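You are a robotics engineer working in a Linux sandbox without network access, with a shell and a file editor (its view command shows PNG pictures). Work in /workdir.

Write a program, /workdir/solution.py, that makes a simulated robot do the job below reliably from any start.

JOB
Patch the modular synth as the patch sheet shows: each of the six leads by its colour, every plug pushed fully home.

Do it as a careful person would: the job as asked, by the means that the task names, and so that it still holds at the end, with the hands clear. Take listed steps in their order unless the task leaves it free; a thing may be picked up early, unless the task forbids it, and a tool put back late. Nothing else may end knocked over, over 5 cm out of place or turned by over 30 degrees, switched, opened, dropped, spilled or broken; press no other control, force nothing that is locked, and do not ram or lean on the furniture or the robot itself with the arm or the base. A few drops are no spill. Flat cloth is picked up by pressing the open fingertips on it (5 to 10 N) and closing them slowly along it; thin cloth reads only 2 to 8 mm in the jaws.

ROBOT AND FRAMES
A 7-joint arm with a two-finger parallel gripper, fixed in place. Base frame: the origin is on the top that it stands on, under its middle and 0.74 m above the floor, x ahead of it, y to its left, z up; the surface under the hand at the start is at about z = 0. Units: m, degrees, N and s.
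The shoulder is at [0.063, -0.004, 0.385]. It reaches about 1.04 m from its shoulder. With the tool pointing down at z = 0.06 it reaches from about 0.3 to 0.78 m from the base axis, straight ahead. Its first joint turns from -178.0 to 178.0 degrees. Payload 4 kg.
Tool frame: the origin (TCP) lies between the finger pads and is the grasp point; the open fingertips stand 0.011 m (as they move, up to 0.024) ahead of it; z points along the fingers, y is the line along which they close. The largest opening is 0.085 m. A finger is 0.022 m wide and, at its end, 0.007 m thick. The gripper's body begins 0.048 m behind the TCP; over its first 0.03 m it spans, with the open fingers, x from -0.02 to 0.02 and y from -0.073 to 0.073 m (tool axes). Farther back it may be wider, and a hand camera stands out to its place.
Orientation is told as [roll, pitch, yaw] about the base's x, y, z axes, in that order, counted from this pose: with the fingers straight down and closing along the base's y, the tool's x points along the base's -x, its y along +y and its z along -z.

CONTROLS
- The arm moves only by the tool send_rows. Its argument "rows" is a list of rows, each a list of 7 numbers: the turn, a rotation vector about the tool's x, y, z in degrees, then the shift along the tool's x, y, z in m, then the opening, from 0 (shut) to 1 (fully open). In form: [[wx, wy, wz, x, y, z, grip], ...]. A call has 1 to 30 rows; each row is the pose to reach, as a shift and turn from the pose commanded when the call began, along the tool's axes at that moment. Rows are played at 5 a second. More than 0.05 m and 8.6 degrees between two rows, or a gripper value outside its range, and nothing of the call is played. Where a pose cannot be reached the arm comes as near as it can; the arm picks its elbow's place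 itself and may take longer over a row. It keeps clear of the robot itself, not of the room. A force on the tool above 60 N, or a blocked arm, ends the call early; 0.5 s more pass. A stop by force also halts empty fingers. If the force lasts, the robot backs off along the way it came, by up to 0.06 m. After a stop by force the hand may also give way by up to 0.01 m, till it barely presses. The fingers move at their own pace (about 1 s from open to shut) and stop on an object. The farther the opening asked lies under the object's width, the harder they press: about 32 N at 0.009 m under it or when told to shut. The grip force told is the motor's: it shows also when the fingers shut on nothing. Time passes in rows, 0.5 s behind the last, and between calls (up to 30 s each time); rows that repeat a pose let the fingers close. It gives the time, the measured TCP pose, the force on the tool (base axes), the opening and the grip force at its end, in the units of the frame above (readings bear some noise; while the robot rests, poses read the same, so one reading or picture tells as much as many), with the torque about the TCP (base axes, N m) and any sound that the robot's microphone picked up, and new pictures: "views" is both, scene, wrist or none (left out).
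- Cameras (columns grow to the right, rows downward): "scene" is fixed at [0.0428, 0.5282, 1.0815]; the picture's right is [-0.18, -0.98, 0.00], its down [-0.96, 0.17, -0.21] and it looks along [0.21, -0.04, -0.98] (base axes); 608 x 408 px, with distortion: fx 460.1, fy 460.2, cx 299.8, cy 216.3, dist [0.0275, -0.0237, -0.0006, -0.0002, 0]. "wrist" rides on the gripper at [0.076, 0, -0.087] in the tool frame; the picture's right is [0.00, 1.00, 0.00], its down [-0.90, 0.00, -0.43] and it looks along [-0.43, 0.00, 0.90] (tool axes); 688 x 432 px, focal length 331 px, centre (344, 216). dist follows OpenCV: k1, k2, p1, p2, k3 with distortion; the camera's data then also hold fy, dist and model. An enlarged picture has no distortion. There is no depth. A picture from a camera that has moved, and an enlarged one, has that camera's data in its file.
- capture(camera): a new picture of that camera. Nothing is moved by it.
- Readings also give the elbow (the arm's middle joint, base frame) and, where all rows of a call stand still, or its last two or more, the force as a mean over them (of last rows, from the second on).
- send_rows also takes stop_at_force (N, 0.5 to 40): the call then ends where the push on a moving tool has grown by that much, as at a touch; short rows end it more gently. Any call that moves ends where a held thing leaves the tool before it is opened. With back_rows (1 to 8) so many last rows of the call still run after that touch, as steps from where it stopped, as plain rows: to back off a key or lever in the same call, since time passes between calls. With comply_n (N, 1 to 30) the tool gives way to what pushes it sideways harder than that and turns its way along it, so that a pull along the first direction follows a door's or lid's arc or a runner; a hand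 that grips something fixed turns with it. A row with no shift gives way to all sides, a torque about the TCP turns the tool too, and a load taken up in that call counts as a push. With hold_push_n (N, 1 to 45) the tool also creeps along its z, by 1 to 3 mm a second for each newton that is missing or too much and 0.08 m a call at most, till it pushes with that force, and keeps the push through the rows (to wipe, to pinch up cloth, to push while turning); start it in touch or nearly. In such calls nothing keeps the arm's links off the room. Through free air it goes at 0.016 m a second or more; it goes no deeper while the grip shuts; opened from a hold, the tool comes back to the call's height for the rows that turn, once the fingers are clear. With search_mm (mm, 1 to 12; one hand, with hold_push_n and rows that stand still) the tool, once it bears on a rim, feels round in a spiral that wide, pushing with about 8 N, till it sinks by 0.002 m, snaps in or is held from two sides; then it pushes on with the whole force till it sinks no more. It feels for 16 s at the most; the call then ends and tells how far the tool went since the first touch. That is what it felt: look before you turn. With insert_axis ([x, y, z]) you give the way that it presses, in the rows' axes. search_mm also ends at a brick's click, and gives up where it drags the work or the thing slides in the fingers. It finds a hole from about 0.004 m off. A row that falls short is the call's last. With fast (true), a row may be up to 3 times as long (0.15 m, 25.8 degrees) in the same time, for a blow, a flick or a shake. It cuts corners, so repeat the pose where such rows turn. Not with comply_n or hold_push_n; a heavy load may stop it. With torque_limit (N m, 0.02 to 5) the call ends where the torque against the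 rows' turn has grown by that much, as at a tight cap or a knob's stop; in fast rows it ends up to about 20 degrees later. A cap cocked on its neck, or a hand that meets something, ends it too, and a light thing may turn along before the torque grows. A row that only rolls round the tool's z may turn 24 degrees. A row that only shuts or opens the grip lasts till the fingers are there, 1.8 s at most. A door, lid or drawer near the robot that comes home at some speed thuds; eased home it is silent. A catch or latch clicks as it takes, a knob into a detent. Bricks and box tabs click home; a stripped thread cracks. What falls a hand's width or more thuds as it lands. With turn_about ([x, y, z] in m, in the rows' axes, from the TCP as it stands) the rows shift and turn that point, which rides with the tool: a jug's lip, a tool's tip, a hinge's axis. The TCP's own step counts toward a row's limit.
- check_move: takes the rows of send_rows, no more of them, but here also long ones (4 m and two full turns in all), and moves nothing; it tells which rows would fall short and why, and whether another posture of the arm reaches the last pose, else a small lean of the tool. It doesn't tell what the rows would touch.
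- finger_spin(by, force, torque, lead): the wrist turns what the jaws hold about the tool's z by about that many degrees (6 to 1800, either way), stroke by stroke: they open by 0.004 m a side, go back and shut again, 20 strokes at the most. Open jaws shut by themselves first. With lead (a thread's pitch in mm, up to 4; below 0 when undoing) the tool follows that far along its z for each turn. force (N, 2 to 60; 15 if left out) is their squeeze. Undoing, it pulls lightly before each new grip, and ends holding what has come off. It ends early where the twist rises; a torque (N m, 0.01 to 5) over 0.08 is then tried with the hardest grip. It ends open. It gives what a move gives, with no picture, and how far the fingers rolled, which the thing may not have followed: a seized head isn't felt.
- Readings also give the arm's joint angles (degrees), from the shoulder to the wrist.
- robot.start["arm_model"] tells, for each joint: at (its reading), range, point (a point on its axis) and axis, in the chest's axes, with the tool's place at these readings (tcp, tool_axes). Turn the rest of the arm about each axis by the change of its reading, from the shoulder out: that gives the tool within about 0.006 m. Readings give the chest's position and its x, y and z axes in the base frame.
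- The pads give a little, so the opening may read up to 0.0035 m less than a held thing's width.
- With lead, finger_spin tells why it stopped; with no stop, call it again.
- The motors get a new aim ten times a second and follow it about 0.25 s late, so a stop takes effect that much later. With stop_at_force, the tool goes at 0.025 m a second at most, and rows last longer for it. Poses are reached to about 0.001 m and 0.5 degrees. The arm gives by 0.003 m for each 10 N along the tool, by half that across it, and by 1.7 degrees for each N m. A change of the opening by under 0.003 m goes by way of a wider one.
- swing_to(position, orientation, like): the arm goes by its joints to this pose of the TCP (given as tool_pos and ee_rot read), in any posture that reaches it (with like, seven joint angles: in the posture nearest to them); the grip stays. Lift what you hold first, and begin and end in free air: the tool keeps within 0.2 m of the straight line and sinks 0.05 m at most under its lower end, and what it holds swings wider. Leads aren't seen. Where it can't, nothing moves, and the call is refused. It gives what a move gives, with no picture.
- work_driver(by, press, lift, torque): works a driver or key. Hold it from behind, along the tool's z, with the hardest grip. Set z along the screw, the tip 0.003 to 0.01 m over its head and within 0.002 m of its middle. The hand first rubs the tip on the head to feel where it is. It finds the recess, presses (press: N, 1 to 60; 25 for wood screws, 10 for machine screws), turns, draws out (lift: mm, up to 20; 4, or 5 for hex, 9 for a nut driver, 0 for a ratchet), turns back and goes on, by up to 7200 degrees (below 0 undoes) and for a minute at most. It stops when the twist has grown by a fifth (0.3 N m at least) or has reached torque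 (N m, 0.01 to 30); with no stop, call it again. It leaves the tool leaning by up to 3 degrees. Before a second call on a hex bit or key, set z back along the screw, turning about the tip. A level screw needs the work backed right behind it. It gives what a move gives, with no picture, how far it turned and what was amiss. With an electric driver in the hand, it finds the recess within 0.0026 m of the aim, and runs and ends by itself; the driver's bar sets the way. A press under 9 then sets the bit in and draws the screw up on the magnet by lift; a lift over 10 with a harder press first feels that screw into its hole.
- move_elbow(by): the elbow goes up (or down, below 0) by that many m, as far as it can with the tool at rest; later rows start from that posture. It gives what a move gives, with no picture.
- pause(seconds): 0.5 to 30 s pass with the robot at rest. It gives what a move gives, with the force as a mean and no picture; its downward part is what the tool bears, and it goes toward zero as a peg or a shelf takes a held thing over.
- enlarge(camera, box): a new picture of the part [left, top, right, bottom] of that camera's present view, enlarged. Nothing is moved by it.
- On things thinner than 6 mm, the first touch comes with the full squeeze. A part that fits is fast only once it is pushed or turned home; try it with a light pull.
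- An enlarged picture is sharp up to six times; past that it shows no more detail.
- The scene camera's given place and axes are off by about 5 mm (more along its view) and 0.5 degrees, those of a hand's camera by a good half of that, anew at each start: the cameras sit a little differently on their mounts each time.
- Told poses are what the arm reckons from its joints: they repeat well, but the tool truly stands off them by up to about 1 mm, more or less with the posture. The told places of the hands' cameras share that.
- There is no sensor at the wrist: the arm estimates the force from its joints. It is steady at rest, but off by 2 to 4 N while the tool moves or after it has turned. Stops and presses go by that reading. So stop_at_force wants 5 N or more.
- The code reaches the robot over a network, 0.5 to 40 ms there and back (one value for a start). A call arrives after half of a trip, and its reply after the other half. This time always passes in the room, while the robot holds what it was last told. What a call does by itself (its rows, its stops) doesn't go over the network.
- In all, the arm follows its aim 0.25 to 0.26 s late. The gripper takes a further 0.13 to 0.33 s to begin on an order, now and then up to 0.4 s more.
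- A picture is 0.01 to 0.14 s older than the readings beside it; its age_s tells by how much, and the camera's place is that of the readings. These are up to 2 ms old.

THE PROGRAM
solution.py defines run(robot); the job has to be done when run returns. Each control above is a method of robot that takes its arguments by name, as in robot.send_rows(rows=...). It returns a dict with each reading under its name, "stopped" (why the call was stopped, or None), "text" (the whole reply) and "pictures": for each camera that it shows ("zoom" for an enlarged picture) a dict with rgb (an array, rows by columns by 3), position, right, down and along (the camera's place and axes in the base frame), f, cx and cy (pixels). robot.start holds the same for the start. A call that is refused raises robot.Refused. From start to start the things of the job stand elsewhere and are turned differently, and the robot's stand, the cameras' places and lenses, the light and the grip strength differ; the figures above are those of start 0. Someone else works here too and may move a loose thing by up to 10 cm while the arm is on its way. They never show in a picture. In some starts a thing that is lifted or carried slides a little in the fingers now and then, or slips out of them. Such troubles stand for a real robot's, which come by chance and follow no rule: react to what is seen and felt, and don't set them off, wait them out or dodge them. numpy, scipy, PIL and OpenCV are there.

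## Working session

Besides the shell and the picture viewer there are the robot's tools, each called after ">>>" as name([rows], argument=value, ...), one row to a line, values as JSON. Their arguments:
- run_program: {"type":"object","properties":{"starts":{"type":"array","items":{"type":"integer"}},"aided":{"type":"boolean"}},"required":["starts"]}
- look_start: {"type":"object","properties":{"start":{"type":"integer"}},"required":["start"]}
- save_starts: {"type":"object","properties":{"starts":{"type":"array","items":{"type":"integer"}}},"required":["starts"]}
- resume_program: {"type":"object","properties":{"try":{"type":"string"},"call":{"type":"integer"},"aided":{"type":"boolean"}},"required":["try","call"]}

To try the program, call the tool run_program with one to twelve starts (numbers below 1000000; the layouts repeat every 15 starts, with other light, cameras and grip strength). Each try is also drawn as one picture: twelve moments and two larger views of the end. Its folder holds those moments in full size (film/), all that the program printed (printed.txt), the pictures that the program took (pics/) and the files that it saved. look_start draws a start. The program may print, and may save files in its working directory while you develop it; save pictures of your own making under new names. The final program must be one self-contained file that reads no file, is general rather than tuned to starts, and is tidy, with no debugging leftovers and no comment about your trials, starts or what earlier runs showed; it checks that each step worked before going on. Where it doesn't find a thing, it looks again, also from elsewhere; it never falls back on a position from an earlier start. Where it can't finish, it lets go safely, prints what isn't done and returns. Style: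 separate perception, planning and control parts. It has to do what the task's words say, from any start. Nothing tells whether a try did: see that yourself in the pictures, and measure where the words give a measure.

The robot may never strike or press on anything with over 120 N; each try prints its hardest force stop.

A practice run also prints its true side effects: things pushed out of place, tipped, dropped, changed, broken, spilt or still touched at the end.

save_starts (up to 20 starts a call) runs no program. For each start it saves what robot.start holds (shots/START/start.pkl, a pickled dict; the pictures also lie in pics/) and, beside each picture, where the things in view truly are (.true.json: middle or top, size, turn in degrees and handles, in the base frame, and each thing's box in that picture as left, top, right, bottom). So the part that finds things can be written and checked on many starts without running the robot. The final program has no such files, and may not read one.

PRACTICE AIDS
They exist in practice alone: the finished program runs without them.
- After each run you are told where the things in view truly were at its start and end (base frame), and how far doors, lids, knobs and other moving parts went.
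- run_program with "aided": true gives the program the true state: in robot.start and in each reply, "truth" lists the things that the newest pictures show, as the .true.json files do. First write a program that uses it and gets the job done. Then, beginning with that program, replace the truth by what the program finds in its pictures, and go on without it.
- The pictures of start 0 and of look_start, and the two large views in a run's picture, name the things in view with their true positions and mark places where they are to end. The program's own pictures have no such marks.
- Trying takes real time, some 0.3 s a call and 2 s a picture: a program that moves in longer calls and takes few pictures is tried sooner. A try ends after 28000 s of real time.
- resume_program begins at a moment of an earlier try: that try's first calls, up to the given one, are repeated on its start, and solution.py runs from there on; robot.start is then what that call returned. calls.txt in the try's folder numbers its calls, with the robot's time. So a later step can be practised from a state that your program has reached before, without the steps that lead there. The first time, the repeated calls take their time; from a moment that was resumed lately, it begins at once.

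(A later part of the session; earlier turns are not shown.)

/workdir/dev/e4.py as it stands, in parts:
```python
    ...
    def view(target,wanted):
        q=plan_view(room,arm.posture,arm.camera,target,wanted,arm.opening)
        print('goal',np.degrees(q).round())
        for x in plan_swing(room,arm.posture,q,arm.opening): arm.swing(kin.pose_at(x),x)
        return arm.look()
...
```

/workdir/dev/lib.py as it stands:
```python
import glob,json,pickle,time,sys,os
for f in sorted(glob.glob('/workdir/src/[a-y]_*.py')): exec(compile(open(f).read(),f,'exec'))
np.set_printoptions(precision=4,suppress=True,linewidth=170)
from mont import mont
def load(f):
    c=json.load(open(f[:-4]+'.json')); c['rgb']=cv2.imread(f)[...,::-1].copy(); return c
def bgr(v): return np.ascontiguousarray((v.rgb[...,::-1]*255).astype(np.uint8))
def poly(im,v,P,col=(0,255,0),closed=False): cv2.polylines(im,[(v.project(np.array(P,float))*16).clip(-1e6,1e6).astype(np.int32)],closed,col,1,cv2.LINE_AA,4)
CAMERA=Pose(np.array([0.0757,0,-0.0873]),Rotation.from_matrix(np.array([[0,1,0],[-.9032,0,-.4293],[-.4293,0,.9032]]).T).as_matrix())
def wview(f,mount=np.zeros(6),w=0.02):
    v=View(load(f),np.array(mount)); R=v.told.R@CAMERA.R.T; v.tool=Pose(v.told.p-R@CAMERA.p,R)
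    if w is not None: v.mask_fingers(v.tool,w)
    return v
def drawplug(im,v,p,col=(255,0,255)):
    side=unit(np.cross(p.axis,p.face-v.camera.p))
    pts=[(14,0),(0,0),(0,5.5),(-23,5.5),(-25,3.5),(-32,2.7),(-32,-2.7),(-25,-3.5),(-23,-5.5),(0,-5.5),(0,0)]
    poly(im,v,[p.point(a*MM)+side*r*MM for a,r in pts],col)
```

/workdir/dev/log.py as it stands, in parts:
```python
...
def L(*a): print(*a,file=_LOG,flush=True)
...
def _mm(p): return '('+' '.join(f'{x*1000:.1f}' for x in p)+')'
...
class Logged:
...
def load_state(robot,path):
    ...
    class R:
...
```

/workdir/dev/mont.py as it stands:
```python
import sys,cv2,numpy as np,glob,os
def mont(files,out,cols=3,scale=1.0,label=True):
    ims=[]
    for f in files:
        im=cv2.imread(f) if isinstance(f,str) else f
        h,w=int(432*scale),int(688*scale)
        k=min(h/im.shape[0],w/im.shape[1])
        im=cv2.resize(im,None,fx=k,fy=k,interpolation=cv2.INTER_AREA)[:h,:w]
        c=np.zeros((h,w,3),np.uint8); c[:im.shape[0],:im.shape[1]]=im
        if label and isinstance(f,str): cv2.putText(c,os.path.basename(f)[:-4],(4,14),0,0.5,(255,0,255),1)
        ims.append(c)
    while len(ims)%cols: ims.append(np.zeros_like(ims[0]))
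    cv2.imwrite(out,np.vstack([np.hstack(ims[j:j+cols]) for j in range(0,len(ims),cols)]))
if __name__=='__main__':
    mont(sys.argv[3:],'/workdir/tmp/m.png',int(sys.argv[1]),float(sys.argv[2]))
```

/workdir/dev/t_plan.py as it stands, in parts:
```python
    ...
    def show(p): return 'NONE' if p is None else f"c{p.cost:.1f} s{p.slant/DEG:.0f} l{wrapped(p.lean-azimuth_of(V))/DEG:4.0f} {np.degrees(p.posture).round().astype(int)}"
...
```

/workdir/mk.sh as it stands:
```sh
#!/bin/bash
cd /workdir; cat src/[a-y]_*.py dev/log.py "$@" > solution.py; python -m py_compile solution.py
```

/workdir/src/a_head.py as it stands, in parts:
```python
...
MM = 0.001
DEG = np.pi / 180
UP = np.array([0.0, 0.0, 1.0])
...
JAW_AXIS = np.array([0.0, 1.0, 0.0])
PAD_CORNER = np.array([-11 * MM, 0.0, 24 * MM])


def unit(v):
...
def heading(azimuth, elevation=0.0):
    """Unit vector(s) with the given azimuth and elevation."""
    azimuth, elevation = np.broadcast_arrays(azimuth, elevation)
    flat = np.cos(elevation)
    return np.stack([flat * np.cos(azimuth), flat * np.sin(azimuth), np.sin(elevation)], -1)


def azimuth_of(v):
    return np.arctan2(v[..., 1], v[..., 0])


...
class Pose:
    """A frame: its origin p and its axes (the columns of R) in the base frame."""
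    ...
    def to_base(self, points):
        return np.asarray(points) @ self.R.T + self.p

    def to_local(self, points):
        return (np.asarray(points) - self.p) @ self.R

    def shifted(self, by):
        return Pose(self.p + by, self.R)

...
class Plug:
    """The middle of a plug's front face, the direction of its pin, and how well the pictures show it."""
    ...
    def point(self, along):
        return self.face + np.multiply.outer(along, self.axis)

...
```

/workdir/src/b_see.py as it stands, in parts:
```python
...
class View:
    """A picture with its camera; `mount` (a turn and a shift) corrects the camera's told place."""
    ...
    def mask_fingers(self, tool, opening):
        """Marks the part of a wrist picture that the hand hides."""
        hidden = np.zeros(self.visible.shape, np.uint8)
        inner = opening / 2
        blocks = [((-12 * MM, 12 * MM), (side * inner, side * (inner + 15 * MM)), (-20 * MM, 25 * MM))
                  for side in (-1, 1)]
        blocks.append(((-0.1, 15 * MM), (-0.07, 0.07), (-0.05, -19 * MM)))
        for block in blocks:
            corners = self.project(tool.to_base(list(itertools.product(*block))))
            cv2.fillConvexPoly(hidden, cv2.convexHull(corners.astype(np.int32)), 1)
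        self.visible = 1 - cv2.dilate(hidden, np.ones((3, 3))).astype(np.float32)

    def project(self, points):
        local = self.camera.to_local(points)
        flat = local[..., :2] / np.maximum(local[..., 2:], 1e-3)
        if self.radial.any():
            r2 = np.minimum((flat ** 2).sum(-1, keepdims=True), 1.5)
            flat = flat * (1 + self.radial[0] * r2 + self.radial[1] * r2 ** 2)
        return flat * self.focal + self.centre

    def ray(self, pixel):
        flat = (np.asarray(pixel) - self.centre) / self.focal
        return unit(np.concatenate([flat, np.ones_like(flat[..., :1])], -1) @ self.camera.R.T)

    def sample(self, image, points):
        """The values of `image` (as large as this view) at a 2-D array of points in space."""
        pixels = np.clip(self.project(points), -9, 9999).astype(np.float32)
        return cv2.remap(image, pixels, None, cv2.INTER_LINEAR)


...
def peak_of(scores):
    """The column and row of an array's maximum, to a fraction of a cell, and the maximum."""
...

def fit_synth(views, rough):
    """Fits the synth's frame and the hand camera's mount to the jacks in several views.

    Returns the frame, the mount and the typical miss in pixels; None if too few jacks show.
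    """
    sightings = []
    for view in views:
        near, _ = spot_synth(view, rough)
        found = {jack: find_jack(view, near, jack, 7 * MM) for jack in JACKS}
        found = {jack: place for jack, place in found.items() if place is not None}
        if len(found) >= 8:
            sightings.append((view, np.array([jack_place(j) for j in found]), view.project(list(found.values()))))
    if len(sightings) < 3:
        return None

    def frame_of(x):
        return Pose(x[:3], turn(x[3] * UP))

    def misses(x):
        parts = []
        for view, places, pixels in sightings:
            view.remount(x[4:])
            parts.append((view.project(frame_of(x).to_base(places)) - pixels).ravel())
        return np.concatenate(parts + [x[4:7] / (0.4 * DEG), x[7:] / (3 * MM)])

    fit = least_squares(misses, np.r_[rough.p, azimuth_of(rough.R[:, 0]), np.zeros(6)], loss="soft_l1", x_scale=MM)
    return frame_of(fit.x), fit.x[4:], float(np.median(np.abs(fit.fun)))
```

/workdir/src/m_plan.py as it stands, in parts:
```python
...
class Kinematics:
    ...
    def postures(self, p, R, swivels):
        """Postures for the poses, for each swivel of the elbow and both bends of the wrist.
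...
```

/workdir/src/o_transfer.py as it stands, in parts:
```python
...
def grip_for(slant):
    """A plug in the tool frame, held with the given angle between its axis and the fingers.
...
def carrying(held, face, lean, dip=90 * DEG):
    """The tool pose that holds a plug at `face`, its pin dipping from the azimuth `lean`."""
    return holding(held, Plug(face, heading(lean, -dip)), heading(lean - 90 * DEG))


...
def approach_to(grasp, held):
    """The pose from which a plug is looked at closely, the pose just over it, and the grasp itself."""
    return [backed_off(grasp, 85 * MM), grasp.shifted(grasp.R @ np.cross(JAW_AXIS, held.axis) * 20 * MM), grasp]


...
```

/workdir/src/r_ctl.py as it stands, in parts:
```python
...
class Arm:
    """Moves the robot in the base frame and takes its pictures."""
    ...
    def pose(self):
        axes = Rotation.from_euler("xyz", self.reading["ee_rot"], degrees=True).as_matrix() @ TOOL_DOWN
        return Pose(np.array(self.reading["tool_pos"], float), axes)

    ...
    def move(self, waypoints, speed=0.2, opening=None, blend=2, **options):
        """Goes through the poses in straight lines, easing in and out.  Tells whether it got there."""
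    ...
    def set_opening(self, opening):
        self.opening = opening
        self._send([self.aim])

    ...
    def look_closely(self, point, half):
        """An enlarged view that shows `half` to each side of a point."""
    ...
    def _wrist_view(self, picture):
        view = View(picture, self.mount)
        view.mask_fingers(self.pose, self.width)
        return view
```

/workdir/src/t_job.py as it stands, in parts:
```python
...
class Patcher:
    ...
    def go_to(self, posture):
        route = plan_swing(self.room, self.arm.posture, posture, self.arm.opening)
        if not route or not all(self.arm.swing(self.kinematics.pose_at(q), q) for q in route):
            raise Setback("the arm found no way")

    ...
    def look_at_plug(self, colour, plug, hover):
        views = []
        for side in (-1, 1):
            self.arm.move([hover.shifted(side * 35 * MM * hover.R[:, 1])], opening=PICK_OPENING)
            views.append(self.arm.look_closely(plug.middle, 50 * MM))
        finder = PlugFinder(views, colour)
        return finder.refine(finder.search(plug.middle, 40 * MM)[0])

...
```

```bash
cd /workdir; R=$(ls -d runs/* | tail -1); echo $R; grep -v "send_rows\|swing_to" $R/log.txt | grep -v " 8\.. *) az.*dip8\|dip0 tool(-1[0-9][0-9]" | cut -c1-200 | head -120
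```

```text
runs/009_start0
SAVED orange call 15
want Plug[c(57.0 55.0 5.5) az180 dip-0 s0.00]
  plan_transfer -> Transfer[c0.9 slant30 roll0 lean60 [ 76  75 -20  71 -98 -77  37]] 0.2s
      #19 enlarge
        true orange c(-241.5 170.6 -41.6) az83|263 dip0 tool(-1.5 35.3 112.2)
      #21 enlarge
        true orange c(-241.5 170.6 -41.6) az83|263 dip0 tool(-2.4 -33.9 112.1)
  look_at_plug orange -> Plug[c(-240.7 170.3 -40.7) az84 dip3 s0.50] 0.5s
  plan_transfer -> Transfer[c0.4 slant30 roll0 lean60 [ 75  72 -19  80 -96 -75  30]] 0.1s
      #26 enlarge
        true orange c(-241.5 171.6 -20.6) az83|263 dip0 tool(-2.1 -0.5 27.5)
 pick orange -> [Held[(2.3 -0.0 34.9) 30.0 s0.00], Transfer[c0.4 slant30 roll0 lean60 [ 75  72 -19  80 -96 -75  30]]] 0.8s
      #29 enlarge
        true orange c(27.4 16.1 7.4) az163|343 dip17 tool(-95.2 -157.3 105.0)
        true orange c(223.2 40.2 28.4) az69|249 dip86 tool(-2.4 0.2 27.8)
 insert -> None 0.1s
      #35 capture
        true orange c(13.4 19.0 5.4) az165|345 dip0 tool(-15.3 -31.5 139.8)
      #37 capture
        true orange c(13.4 19.0 5.4) az165|345 dip0 tool(13.2 -55.7 123.9)
 find orange -> [Plug[c(14.3 19.4 6.6) az166 dip1 s0.32], Plug[c(11.8 24.1 14.4) az229 dip61 s0.25], Plug[c(131.8 -19.5 -7.8) az276 dip57 s0.22], Plug[c(-18.4 95.3 1.4) az84 dip-2 s0.15]] 0.6s
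 plan_transfer -> None 0.1s
want Plug[c(80.4 21.4 5.5) az225 dip-0 s0.00]
 plan_transfer -> Transfer[c1.4 slant34 roll0 lean135 [-26  69 -37  97  -5  62 135]] 0.1s
  plan_transfer -> Transfer[c0.9 slant80 roll0 lean135 [ 46  26   0 131 -17  16  45]] 0.1s
      #40 enlarge
        true orange c(13.4 19.0 5.4) az165|345 dip0 tool(4.7 34.6 107.4)
      #42 enlarge
        true orange c(13.4 19.0 5.4) az165|345 dip0 tool(3.6 -35.7 106.9)
  look_at_plug orange -> Plug[c(14.1 19.3 2.9) az166 dip9 s0.49] 0.5s
  plan_transfer -> Transfer[c0.3 slant80 roll0 lean135 [ 38  28  -3 127 -13  18  47]] 0.1s
      #47 enlarge
        true orange c(10.4 20.0 24.4) az166|346 dip1 tool(4.2 0.4 19.0)
 pick orange -> [Held[(12.4 -0.0 22.4) 79.8 s0.00], Transfer[c0.3 slant80 roll0 lean135 [ 38  28  -3 127 -13  18  47]]] 0.6s
      #50 enlarge
        true orange c(71.4 13.4 5.4) az42|222 dip0 tool(15.1 0.9 23.6)
        true orange c(223.2 39.2 8.4) az70|250 dip90 tool(-108.3 -87.8 -1.4)
      #52 enlarge
        true orange c(74.4 16.4 20.4) az26|206 dip-34 tool(14.2 0.3 26.8)
        true orange c(223.2 39.2 8.4) az70|250 dip90 tool(-63.9 -88.7 -67.0)
      #56 enlarge
        true orange c(74.4 15.4 38.4) az27|207 dip-31 tool(13.6 0.2 27.3)
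        true orange c(223.2 39.2 8.4) az70|250 dip90 tool(-79.9 -87.9 -57.0)
 regrip orange -> Held[(3.4 0.0 35.2) 34.0 s0.00] 0.1s
      #58 enlarge
        true orange c(186.4 10.0 20.4) az160|340 dip58 tool(14.1 0.7 26.9)
        true orange c(223.2 39.2 8.4) az70|250 dip90 tool(16.5 47.4 40.0)
 insert SETBACK no snap -0.004437275415329456
```

```bash
cd /workdir && R=$(ls -d runs/* | tail -1); python dev/mont.py 3 0.8 $R/v0{35,40,47,50,52,56}.png; grep "#4[3-9]\|#5[0-9]" $R/log.txt | cut -c1-350
```

```text
      #43 send_rows6 t=76.9 p=(15.0 19.1 43.5) F=[2.9, -1.5, -1.5] w=0.0217 q=[53, 40, 4, 123, -12, 16, 37]
      #44 send_rows7 t=78.8 p=(18.2 18.6 23.5) F=[0.8, 1.0, -0.4] w=0.0217 q=[52, 43, 3, 124, -12, 12, 38]
      #45 send_rows1 t=79.9 p=(18.2 18.6 23.7) F=[0.8, 0.3, 0.2] w=0.0106 q=[52, 43, 3, 124, -12, 12, 38]
      #46 send_rows4 t=81.2 p=(14.7 18.5 43.3) F=[-0.4, 3.2, -2.3] w=0.0106 q=[54, 40, 4, 123, -12, 17, 36]
      #47 enlarge
      #48 send_rows12 t=84.2 p=(85.8 26.1 25.9) F=[-1.2, 2.9, -4.5] w=0.0106 q=[19, 44, -18, 129, 15, 11, 87]
      #49 send_rows1 t=85.4 p=(85.5 26.2 26.0) F=[-1.1, 2.9, -4.6] w=0.011 q=[19, 44, -18, 129, 15, 11, 87]
      #50 enlarge
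      #51 send_rows8 t=87.6 p=(96.0 37.5 23.6) F=[1.3, 3.5, -2.2] w=0.0106 q=[-28, 80, -48, 105, 11, 48, 120]
      #52 enlarge
      #53 send_rows1 t=88.4 p=(96.1 37.0 22.5) F=[1.3, 3.5, -2.2] w=0.0106 q=[-28, 80, -48, 105, 11, 48, 120]
      #54 send_rows1 t=89.5 p=(96.0 37.0 22.4) F=[1.2, 3.5, -1.8] w=0.0106 q=[-28, 80, -48, 105, 11, 48, 120]
      #55 send_rows3 t=90.6 p=(96.0 36.6 42.4) F=[1.5, 4.4, -1.7] w=0.0106 q=[-28, 78, -49, 106, 10, 49, 118]
      #56 enlarge
      #57 send_rows25 t=96.2 p=(183.4 11.9 50.6) F=[-1.4, 1.3, -0.7] w=0.0106 q=[35, 49, 1, 111, 6, 53, 5]
      #58 enlarge
      #59 send_rows10 t=103.8 p=(191.4 4.8 26.4) F=[0.4, 1.4, 1.2] w=0.0106 q=[35, 53, 1, 112, 7, 50, 4] the tool went since the first touch: [-0.0066, -0.0071, -0.0226] stopped in row 10: it sank and bears again, or is held from two sides; the commanded pose is now the measured one
```

View /workdir/tmp/m.png

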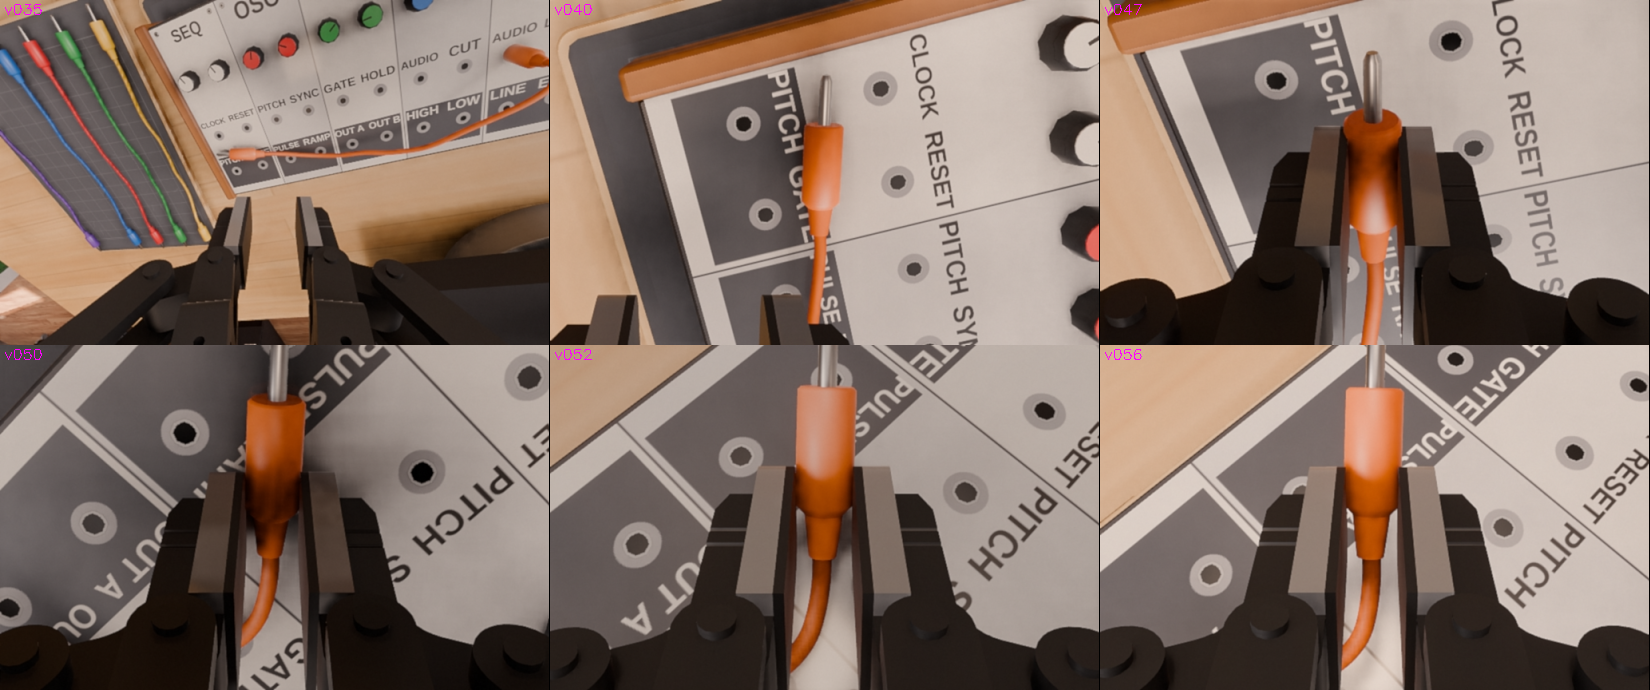

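```bash
cd /workdir && head -3 runs/009_start0/calls.txt; grep -n "^3[5-9] " runs/009_start0/calls.txt; cat > dev/e6.py <<'E'
def run(robot):
    j,_=load_state(robot,'/workdir/runs/008_start0/state_orange.pkl'); S=j.synth; arm=j.arm
    held=grip_for(30*DEG)
    for c,off in (('orange',20),('blue',-30),('red',40),('green',-50)):
        p=j.loose[c]
        g=carrying(held,p.face,azimuth_of(p.axis),0.0); A=approach_to(g,held)
        if c=='orange':
            q,_=j.kinematics.postures(A[0].p[None],A[0].R[None],np.array([-15*DEG,15*DEG])); j.go_to(q[np.argmin(np.abs(q-np.radians([76,75,-20,71,-98,-77,37])).sum(1))])
        p=j.look_at_plug(c,p,A[0])
        az=azimuth_of(p.axis)+off*DEG
        f=p.point(-0.017)+0.017*heading(az); f[2]=0.0138
        g=carrying(held,f,az,0.0); A=approach_to(g,held)
        arm.move(A[1:2],speed=0.12,opening=0.034)
        arm.move(A[2:],speed=0.025,stop_at_force=12)
        arm.look_closely(p.middle,0.035)
        arm.set_opening(0.0)
        arm.move(A[1:2],speed=0.1)
        L('EXPECT',_mm(held.point(-.009)),(az-azimuth_of(S.R[:,0]))/DEG%360)
        arm.look_closely(arm.pose.to_base(held.middle),0.035)
        arm.move([carrying(held,p.face+0.002*UP,azimuth_of(p.axis),0.0)],speed=0.1); arm.set_opening(0.022); arm.move([arm.aim.shifted(0.04*UP)])
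E
./mk.sh dev/e6.py
```

```text
1 3.4 s send_rows
2 5.2 s swing_to
3 5.2 s capture
35:35 61.7 s capture
36:36 63.6 s swing_to
37:37 63.7 s capture
38:38 72.2 s swing_to
39:39 73.3 s send_rows
```

>>> resume_program(try="008_start0", call=15, aided=true)

```text
start 0: the program ran to its end; ended at 88 s after 54 calls; force stops 0; side effects: none; picture: runs/010_start0/film.png
truly, at the start (base frame, m): yellow patch lead middle [0.293, 0.401, 0.012]; yellow patch plug middle [0.161, 0.417, 0.014], turned -97.0 degrees; yellow patch plug middle [0.425, 0.384, 0.014], turned -97.0 degrees; green patch lead middle [0.298, 0.44, 0.012]; green patch plug middle [0.166, 0.457, 0.014], turned -97.0 degrees; green patch plug middle [0.43, 0.424, 0.014], turned -97.0 degrees; red patch lead middle [0.303, 0.48, 0.012]; red patch plug middle [0.171, 0.497, 0.014], turned -97.0 degrees; red patch plug middle [0.435, 0.464, 0.014], turned -97.0 degrees; blue patch lead middle [0.308, 0.52, 0.012]; blue patch plug middle [0.176, 0.536, 0.014], turned -97.0 degrees; blue patch plug middle [0.44, 0.503, 0.014], turned -97.0 degrees; orange patch lead middle [0.313, 0.56, 0.012]; orange patch plug middle [0.181, 0.576, 0.014], turned -97.0 degrees; orange patch plug middle [0.445, 0.543, 0.014], turned -97.0 degrees; purple patch lead middle [0.318, 0.599, 0.012]
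truly, at the end (base frame, m): yellow patch lead middle [0.293, 0.401, 0.012]; yellow patch plug middle [0.425, 0.384, 0.014], turned -97.0 degrees; green patch lead middle [0.307, 0.458, 0.012]; green patch plug middle [0.434, 0.423, 0.015], turned -104.0 degrees; red patch lead middle [0.303, 0.48, 0.012]; red patch plug middle [0.435, 0.464, 0.014], turned -97.0 degrees; blue patch lead middle [0.313, 0.528, 0.012]; blue patch plug middle [0.18, 0.535, 0.015], turned -85.0 degrees; blue patch plug middle [0.443, 0.502, 0.014], turned -100.0 degrees; orange patch lead middle [0.315, 0.555, 0.012]; orange patch plug middle [0.184, 0.576, 0.015], turned -102.0 degrees; orange patch plug middle [0.447, 0.542, 0.014], turned -97.0 degrees; purple patch lead middle [0.318, 0.599, 0.012]; purple patch plug middle [0.186, 0.616, 0.014], turned -97.0 degrees; purple patch plug middle [0.45, 0.583, 0.014], turned -97.0 degrees; patch lead board middle [0.305, 0.5, 0.005], turned -97.0 degrees
```

```bash
cd /workdir; R=$(ls -d runs/* | tail -1); echo $R; grep -B3 -A3 EXPECT $R/log.txt | grep -v "dip0 tool(-1[0-9][0-9]" | cut -c1-200;  python dev/mont.py 4 0.7 $(ls $R/v*.png | awk 'NR%4==3||NR%4==0')
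```

```text
runs/010_start0
        true orange c(-241.5 170.6 -41.6) az83|263 dip0 tool(-2.7 2.0 27.2)
      #25 send_rows1 t=39.1 p=(-238.7 148.3 -25.3) F=[0.1, 2.1, 1.2] w=0.0106 q=[74, 76, -6, 88, -72, -60, 19]
      #26 send_rows3 t=40.2 p=(-238.8 148.7 -6.1) F=[-0.8, 0.6, -0.9] w=0.0106 q=[73, 74, -7, 90, -72, -60, 21]
EXPECT (-2.7 0.0 27.3) 103.08222211802588
      #27 enlarge
        true orange c(-244.5 171.6 -22.6) az101|281 dip1 tool(-2.5 -0.5 28.7)
--
        true blue c(-201.5 165.8 -41.6) az83|263 dip0 tool(-3.0 -3.9 26.4)
      #38 send_rows1 t=52.1 p=(-211.8 146.1 -25.4) F=[-0.7, 2.2, 0.5] w=0.011 q=[75, 97, -14, 22, -114, -97, 51]
      #39 send_rows3 t=53.2 p=(-210.5 146.3 -5.8) F=[-0.7, 1.7, -1.3] w=0.011 q=[75, 94, -14, 27, -114, -97, 50]
EXPECT (-2.7 0.0 27.3) 53.02136661961015
      #40 enlarge
        true blue c(-196.5 165.8 -21.6) az58|238 dip0 tool(-1.7 -0.8 28.7)
--
        true red c(-162.5 161.0 -41.6) az83|263 dip0 tool(-44.3 -33.4 -42.5)
      #51 send_rows1 t=65.8 p=(-159.4 229.6 -25.8) F=[0.1, 0.2, 0.0] w=0.0 q=[62, 74, 4, 107, -31, -59, -5]
      #52 send_rows3 t=67.0 p=(-159.2 229.5 -5.4) F=[-0.1, 0.1, 0.1] w=0.0 q=[62, 71, 4, 109, -32, -58, -4]
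EXPECT (-2.7 0.0 27.3) 117.2553838591203
      #53 enlarge
        true red c(-162.5 161.0 -41.6) az83|263 dip0 tool(-61.2 -34.1 -33.3)
--
        true green c(-122.4 156.3 -41.6) az83|263 dip0 tool(-5.1 -6.4 24.0)
      #64 send_rows1 t=82.3 p=(-134.7 141.2 -24.9) F=[-0.8, 0.9, 3.8] w=0.011 q=[70, 98, -14, 21, -122, -107, 42]
      #65 send_rows3 t=83.4 p=(-134.0 141.0 -5.7) F=[-1.6, 0.4, 0.7] w=0.011 q=[70, 94, -15, 25, -122, -107, 41]
EXPECT (-2.7 0.0 27.3) 33.023525506184754
      #66 enlarge
        true green c(-114.4 155.3 -21.6) az38|218 dip0 tool(-1.7 -1.3 28.9)
```

View /workdir/tmp/m.png

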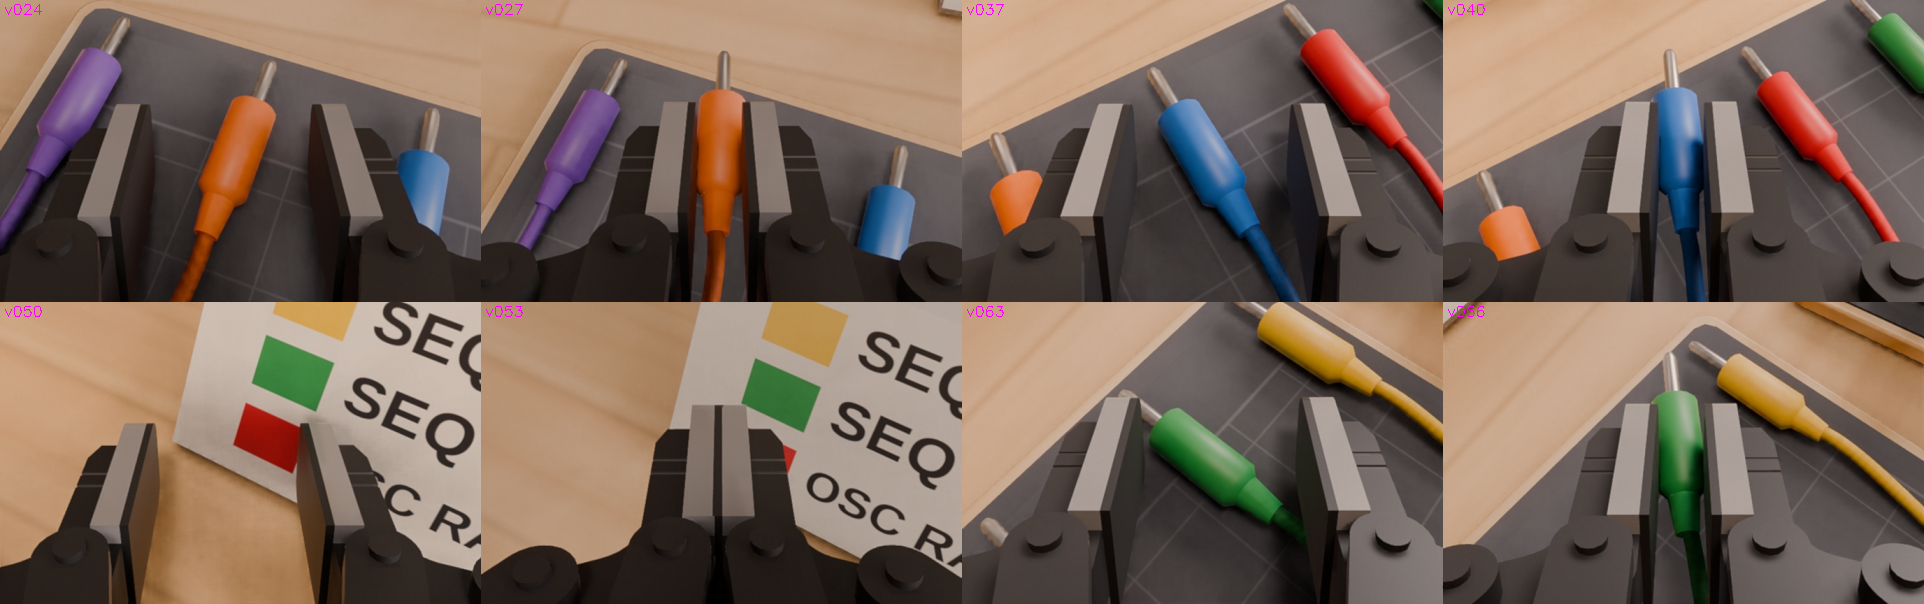

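```bash
cd /workdir && python - <<'E'
import cv2,numpy as np
a=[cv2.resize(cv2.imread(f)[:,116:316],None,fx=2,fy=2,interpolation=cv2.INTER_CUBIC) for f in ('runs/009_start0/v056.png','runs/010_start0/v027.png','runs/010_start0/v024.png')]
print([x.shape for x in a])
b=[cv2.resize(cv2.imread(f'shots/{s}/pics/000_wrist.png')[255:363,140:260],None,fx=4,fy=4,interpolation=cv2.INTER_CUBIC) for s in (0,19)]
cv2.imwrite('tmp/m.png',np.hstack(a+[np.vstack(b)]))
E
```

```text
[(864, 400, 3), (864, 400, 3), (864, 400, 3)]
```

View /workdir/tmp/m.png

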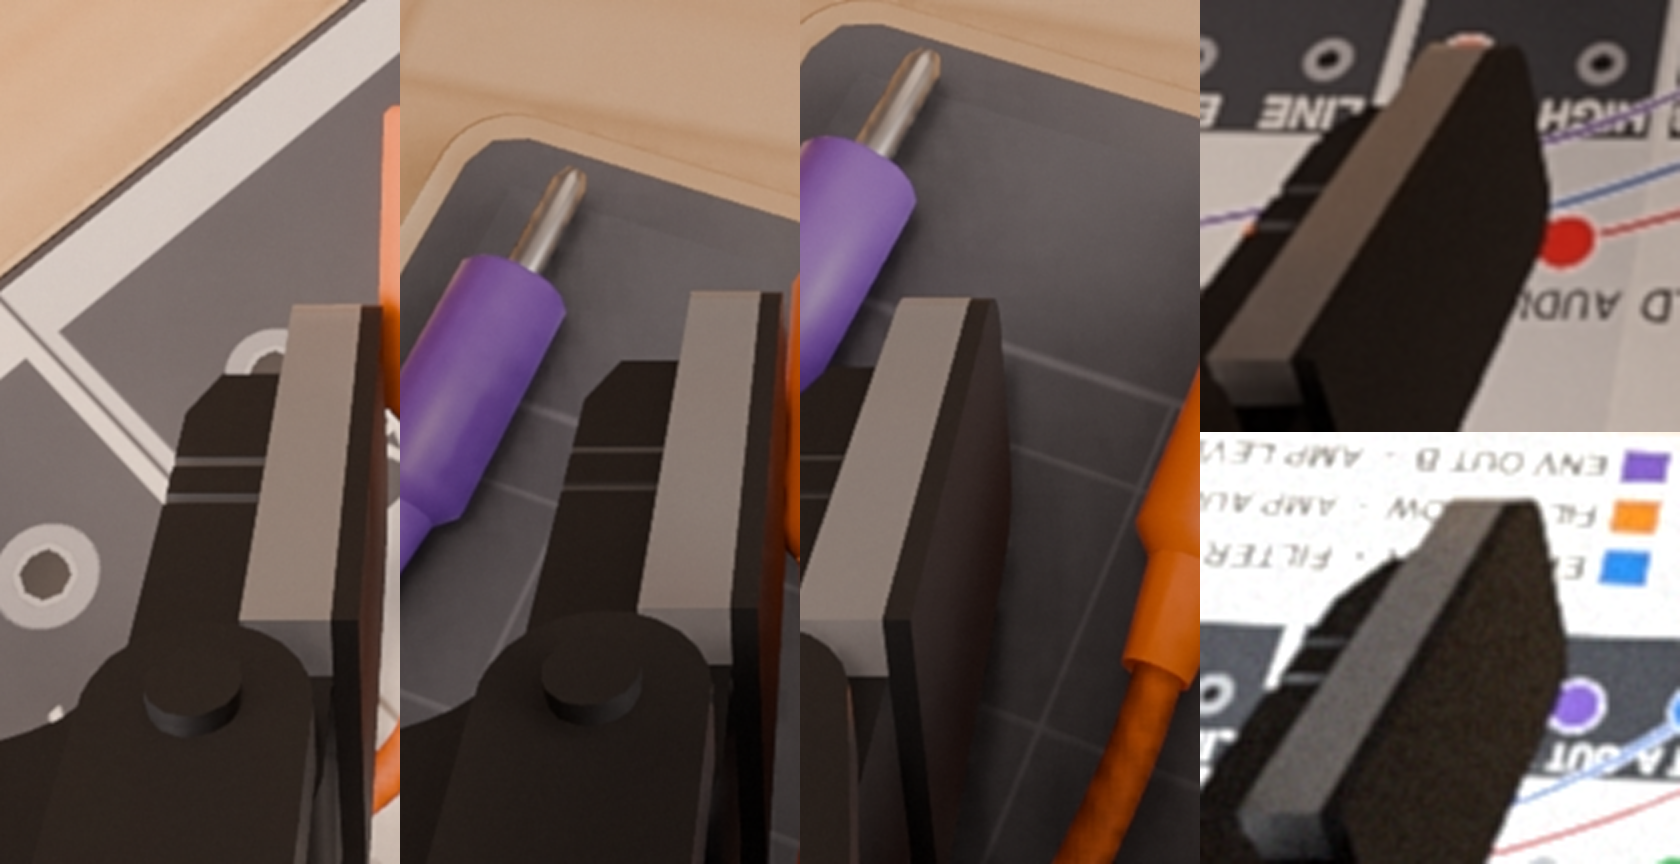

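```bash
cd /workdir && python - <<'E'
s=open('src/b_see.py').read()
s=s.replace('''def fit_synth(views, rough):''','''def find_fingers(views):
    """The middles of the open fingers' grey side faces in the tool frame, and the pixels at which they show."""
    step, (thick, long) = 0.2 * MM, (3.15 * MM, 18.75 * MM)
    y, z = np.meshgrid(np.arange(-70, 71) * step, np.arange(-170, 171) * step)
    flanks = (np.abs(np.abs(y) - thick) < step) & (np.abs(z) < long)
    ends = (np.abs(np.abs(z) - long) < step) & (np.abs(y) < thick)
    middles, pixels = OPEN_FINGER * np.array([[1, -1, 1], [1, 1, 1]]), []
    for middle in middles:
        points = middle + np.stack([0 * y, y, z], -1)
        faces = [cv2.GaussianBlur(view.sample(view.rgb, view.tool.to_base(points)).mean(-1), (0, 0), 1) for view in views]
        slopes = np.abs([np.gradient(np.log(face + 0.05)) for face in faces]).mean(0).astype(np.float32)
        fit = sum(cv2.filter2D(slope, -1, edge / edge.sum()) for slope, edge in zip(slopes, (ends, flanks)))
        (column, row), _ = peak_of(fit[100:-100, 20:-20])
        shift = np.array([0, column - 50, row - 70]) * step
        pixels.append(views[0].project(views[0].tool.to_base(middle + shift)))
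    return middles, np.array(pixels)


def fit_synth(views, rough):''')
s=s.replace('''        hidden = np.zeros(self.visible.shape, np.uint8)
''','''        self.tool = tool
        hidden = np.zeros(self.visible.shape, np.uint8)
''')
open('src/b_see.py','w').write(s)
s=open('src/a_head.py').read()
s=s.replace("PAD_CORNER = np.array([-11 * MM, 0.0, 24 * MM])\n","PAD_CORNER = np.array([-11 * MM, 0.0, 24 * MM])\nOPEN_FINGER = np.array([11 * MM, 46.9 * MM, -7.75 * MM])  # the middle of its side face\n")
open('src/a_head.py','w').write(s)
E
cat >> dev/lib.py <<'E'
def lview(f,mount=None):
    d=pickle.load(open(f[:-4]+'.pkl','rb')); p=dict(d['pic'],rgb=cv2.imread(f[:-4]+'.png')[...,::-1].copy())
    v=View(p,d['mount'] if mount is None else mount); v.mask_fingers(Pose(*d['tool']),d['width']); v.d=d; v.S=Pose(*d['synth']); return v
def true_plugs(v,colour):
    out=[]
    for t in v.d['truth'] or []:
        if t['name']==colour+' patch plug':
            az,dip=(t['yaw']+90)*DEG,(90-t.get('tilt',0))*DEG
            out.append([Plug(np.array(t['centre'])+0.009*a,a) for a in (heading(az,-dip),-heading(az,-dip))])
    return out
E
cat > dev/t_f.py <<'E'
from lib import *
R=[]
for s in sorted(map(int,os.listdir('../shots'))):
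    st=pickle.load(open(f'../shots/{s}/start.pkl','rb'))
    class Rb: start=st
    a=Arm(Rb); v=a._wrist_view(st['pictures']['wrist'])
    m,px=find_fingers([v]); d=px-v.project(v.tool.to_base(m))
    r=v.ray(px)@v.tool.R; c=v.tool.to_local(v.camera.p); t=2*0.0469/(r[1,1]/r[1,2]-r[0,1]/r[0,2]); P=(c+r/r[:,2:]*t).mean(0)-OPEN_FINGER*[1,0,1]
    R.append(np.r_[P*1000,np.degrees((d[1,1]-d[0,1])/(px[1,0]-px[0,0]))]); print(s,st['gripper_width'],a.camera.p,v.focal[0].round(),d.ravel().round(1),R[-1].round(2))
print(np.mean(R,0),np.median(R,0),np.std(R,0))
E
cd dev; python t_f.py; cd ..; python - <<'E'
import cv2,numpy as np
a=[cv2.resize(cv2.imread(f)[y:y+500,244:444],None,fx=2,fy=2,interpolation=cv2.INTER_CUBIC) for f,y in (('runs/009_start0/v056.png',0),('runs/010_start0/v027.png',90),('runs/009_start0/v047.png',80),('runs/010_start0/v066.png',90))]
cv2.imwrite('tmp/m.png',np.hstack(a))
E
```

```text
0 0.0851 [ 0.0757 -0.0001 -0.0873] 331.0 [-36.1   3.6 -14.4   7.4] [ 2.79 -6.97 -5.82  0.64]
1 0.0852 [ 0.0758 -0.0007 -0.0873] 331.0 [ 0.9  9.7 -6.5  6.1] [-3.79 -0.97  0.9  -0.67]
2 0.0851 [ 0.0768  0.0003 -0.0879] 331.0 [-30.3  25.6  -8.9   3.9] [ 0.57 -6.4  -7.21 -3.78]
3 0.0853 [ 0.0767 -0.0004 -0.0875] 331.0 [ -2.    2.5 -19.5   9.6] [-5.71 -3.16  3.95  1.39]
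4 0.0853 [ 0.076  -0.0002 -0.0878] 331.0 [ 5.  16.2  3.  16.6] [-4.94  1.25 -1.63  0.08]
5 0.0853 [ 0.0765 -0.0006 -0.0876] 331.0 [-31.7   5.1  -7.4   6.5] [ 3.3  -5.48 -6.52  0.24]
6 0.0851 [ 0.077  -0.0002 -0.0873] 331.0 [-35.4  15.7  -8.5  -3.4] [ 3.82 -6.87 -7.26 -3.25]
7 0.0852 [ 0.076   0.0006 -0.0876] 331.0 [-11.7  11.8 -15.7  11.2] [-4.01 -4.22 -0.48 -0.11]
8 0.0851 [ 0.0767  0.0002 -0.0875] 331.0 [-40.2   9.1   5.3   6.3] [  6.59  -4.69 -11.12  -0.45]
9 0.0851 [ 0.0762  0.0005 -0.0876] 331.0 [-1.4  5.7 10.7  4.6] [ 1.09  1.34 -3.64 -0.19]
10 0.0851 [ 0.0763 -0.0006 -0.0874] 331.0 [-3.2 -5.8  0.5 -5. ] [ 2.22 -0.38 -0.24  0.14]
11 0.0853 [ 0.0764 -0.0005 -0.0873] 331.0 [21.1 -3.  -5.7 -2.2] [-5.4   2.61  7.87  0.15]
12 0.0853 [ 0.0758  0.0005 -0.0873] 331.0 [-0.2 -6.6 -0.2 -5.9] [ 1.7  -0.02  0.8   0.14]
13 0.0853 [ 0.077  -0.0002 -0.0878] 331.0 [-12.4  14.3   9.1  14.6] [ 0.57 -0.47 -6.97  0.06]
14 0.0853 [ 0.0758 -0.0002 -0.0877] 331.0 [ 0.7  9.6 -7.9 12.5] [-4.95 -0.99  0.81  0.55]
19 0.0851 [ 0.0763 -0.0006 -0.0876] 331.0 [-6.2 11.5  5.6 11.1] [-0.58 -0.13 -4.34 -0.07]
21 0.0853 [ 0.0765  0.0002 -0.0876] 331.0 [-13.5   7.9   6.2   5. ] [ 2.26 -1.15 -5.57 -0.51]
23 0.0853 [ 0.076   0.0004 -0.0878] 331.0 [-10.1   8.9  16.4  12.2] [ 2.49  1.03 -7.58  0.56]
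25 0.0852 [ 0.0759 -0.0004 -0.0872] 331.0 [-0.9 19.8 19.4 20.1] [-1.11  2.6  -7.3   0.06]
27 0.0851 [ 0.0763 -0.0009 -0.0876] 331.0 [-2.9 18.8  1.7 18.9] [-4.13 -0.18 -3.58  0.02]
29 0.0851 [ 0.0768  0.0004 -0.0877] 331.0 [ 4.7 10.2 12.   9. ] [-1.06  2.43 -3.06 -0.22]
34 0.0853 [ 0.0769  0.0005 -0.0876] 331.0 [ 6.6 11.3  1.5 10.8] [-4.17  1.22 -0.15 -0.1 ]
36 0.0853 [ 0.0762  0.0005 -0.0873] 331.0 [21.7 -0.3  3.8 -2.6] [-3.58  3.97  5.09 -0.46]
38 0.0851 [ 0.0765 -0.0003 -0.0872] 331.0 [ 6.8  9.  11.4  9.1] [-1.47  2.7  -2.33  0.01]
40 0.0852 [ 0.0765 -0.0002 -0.0873] 331.0 [-30.4  17.8   4.   12.4] [ 2.83 -3.81 -9.73 -0.9 ]
42 0.0852 [ 0.0765 -0.0005 -0.0874] 331.0 [-19.2  -4.5   0.7  -2.7] [ 4.87 -2.59 -4.36  0.3 ]
44 0.0853 [ 0.0766 -0.0008 -0.0876] 331.0 [-10.   -2.9   0.3  -4.9] [ 3.14 -1.52 -2.08 -0.35]
49 0.0853 [ 0.0765  0.0007 -0.0878] 331.0 [ 3.1 10.7  7.7 11.2] [-2.    1.63 -2.59  0.09]
51 0.0852 [ 0.0757 -0.0004 -0.0875] 331.0 [13.  13.   2.7 13.8] [-6.    2.48  0.93  0.14]
53 0.0851 [ 0.0772  0.0001 -0.0879] 331.0 [11.2  8.5 10.1  5.4] [-2.16  3.13 -0.61 -0.58]
55 0.0853 [ 0.0764 -0.0005 -0.0875] 331.0 [-46.4  24.5   1.9  13.8] [  4.36  -6.33 -13.01  -1.7 ]
57 0.0853 [ 0.0776  0.0009 -0.087 ] 331.0 [-5.8 -5.4 18.2 -4.7] [ 6.07  1.82 -5.08  0.12]
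59 0.0852 [ 0.0769 -0.0001 -0.0878] 331.0 [-33.    0.1  -1.6  -3.5] [ 6.53 -4.92 -7.23 -0.62]
64 0.0853 [ 0.0765  0.0007 -0.0874] 331.0 [-17.9  -0.  -12.3  -2.9] [ 1.59 -4.58 -1.26 -0.53]
66 0.085 [ 0.0759 -0.0002 -0.0872] 331.0 [-25.5  -2.7   3.6  11.7] [ 4.36 -2.47 -7.29  2.41]
[ 0.1735 -1.1452 -3.3628 -0.2112] [ 0.5733 -0.4749 -3.581   0.0082] [3.7648 3.2056 4.4576 1.0479]Traceback (most recent call last):
  File "<stdin>", line 3, in <module>
    return _nx.concatenate(arrs, 1, dtype=dtype, casting=casting)
           ~~~~~~~~~~~~~~~^^^^^^^^^^^^^^^^^^^^^^^^^^^^^^^^^^^^^^^
ValueError: all the input array dimensions except for the concatenation axis must match exactly, but along dimension 0, the array at index 0 has size 864 and the array at index 1 has size 684
```

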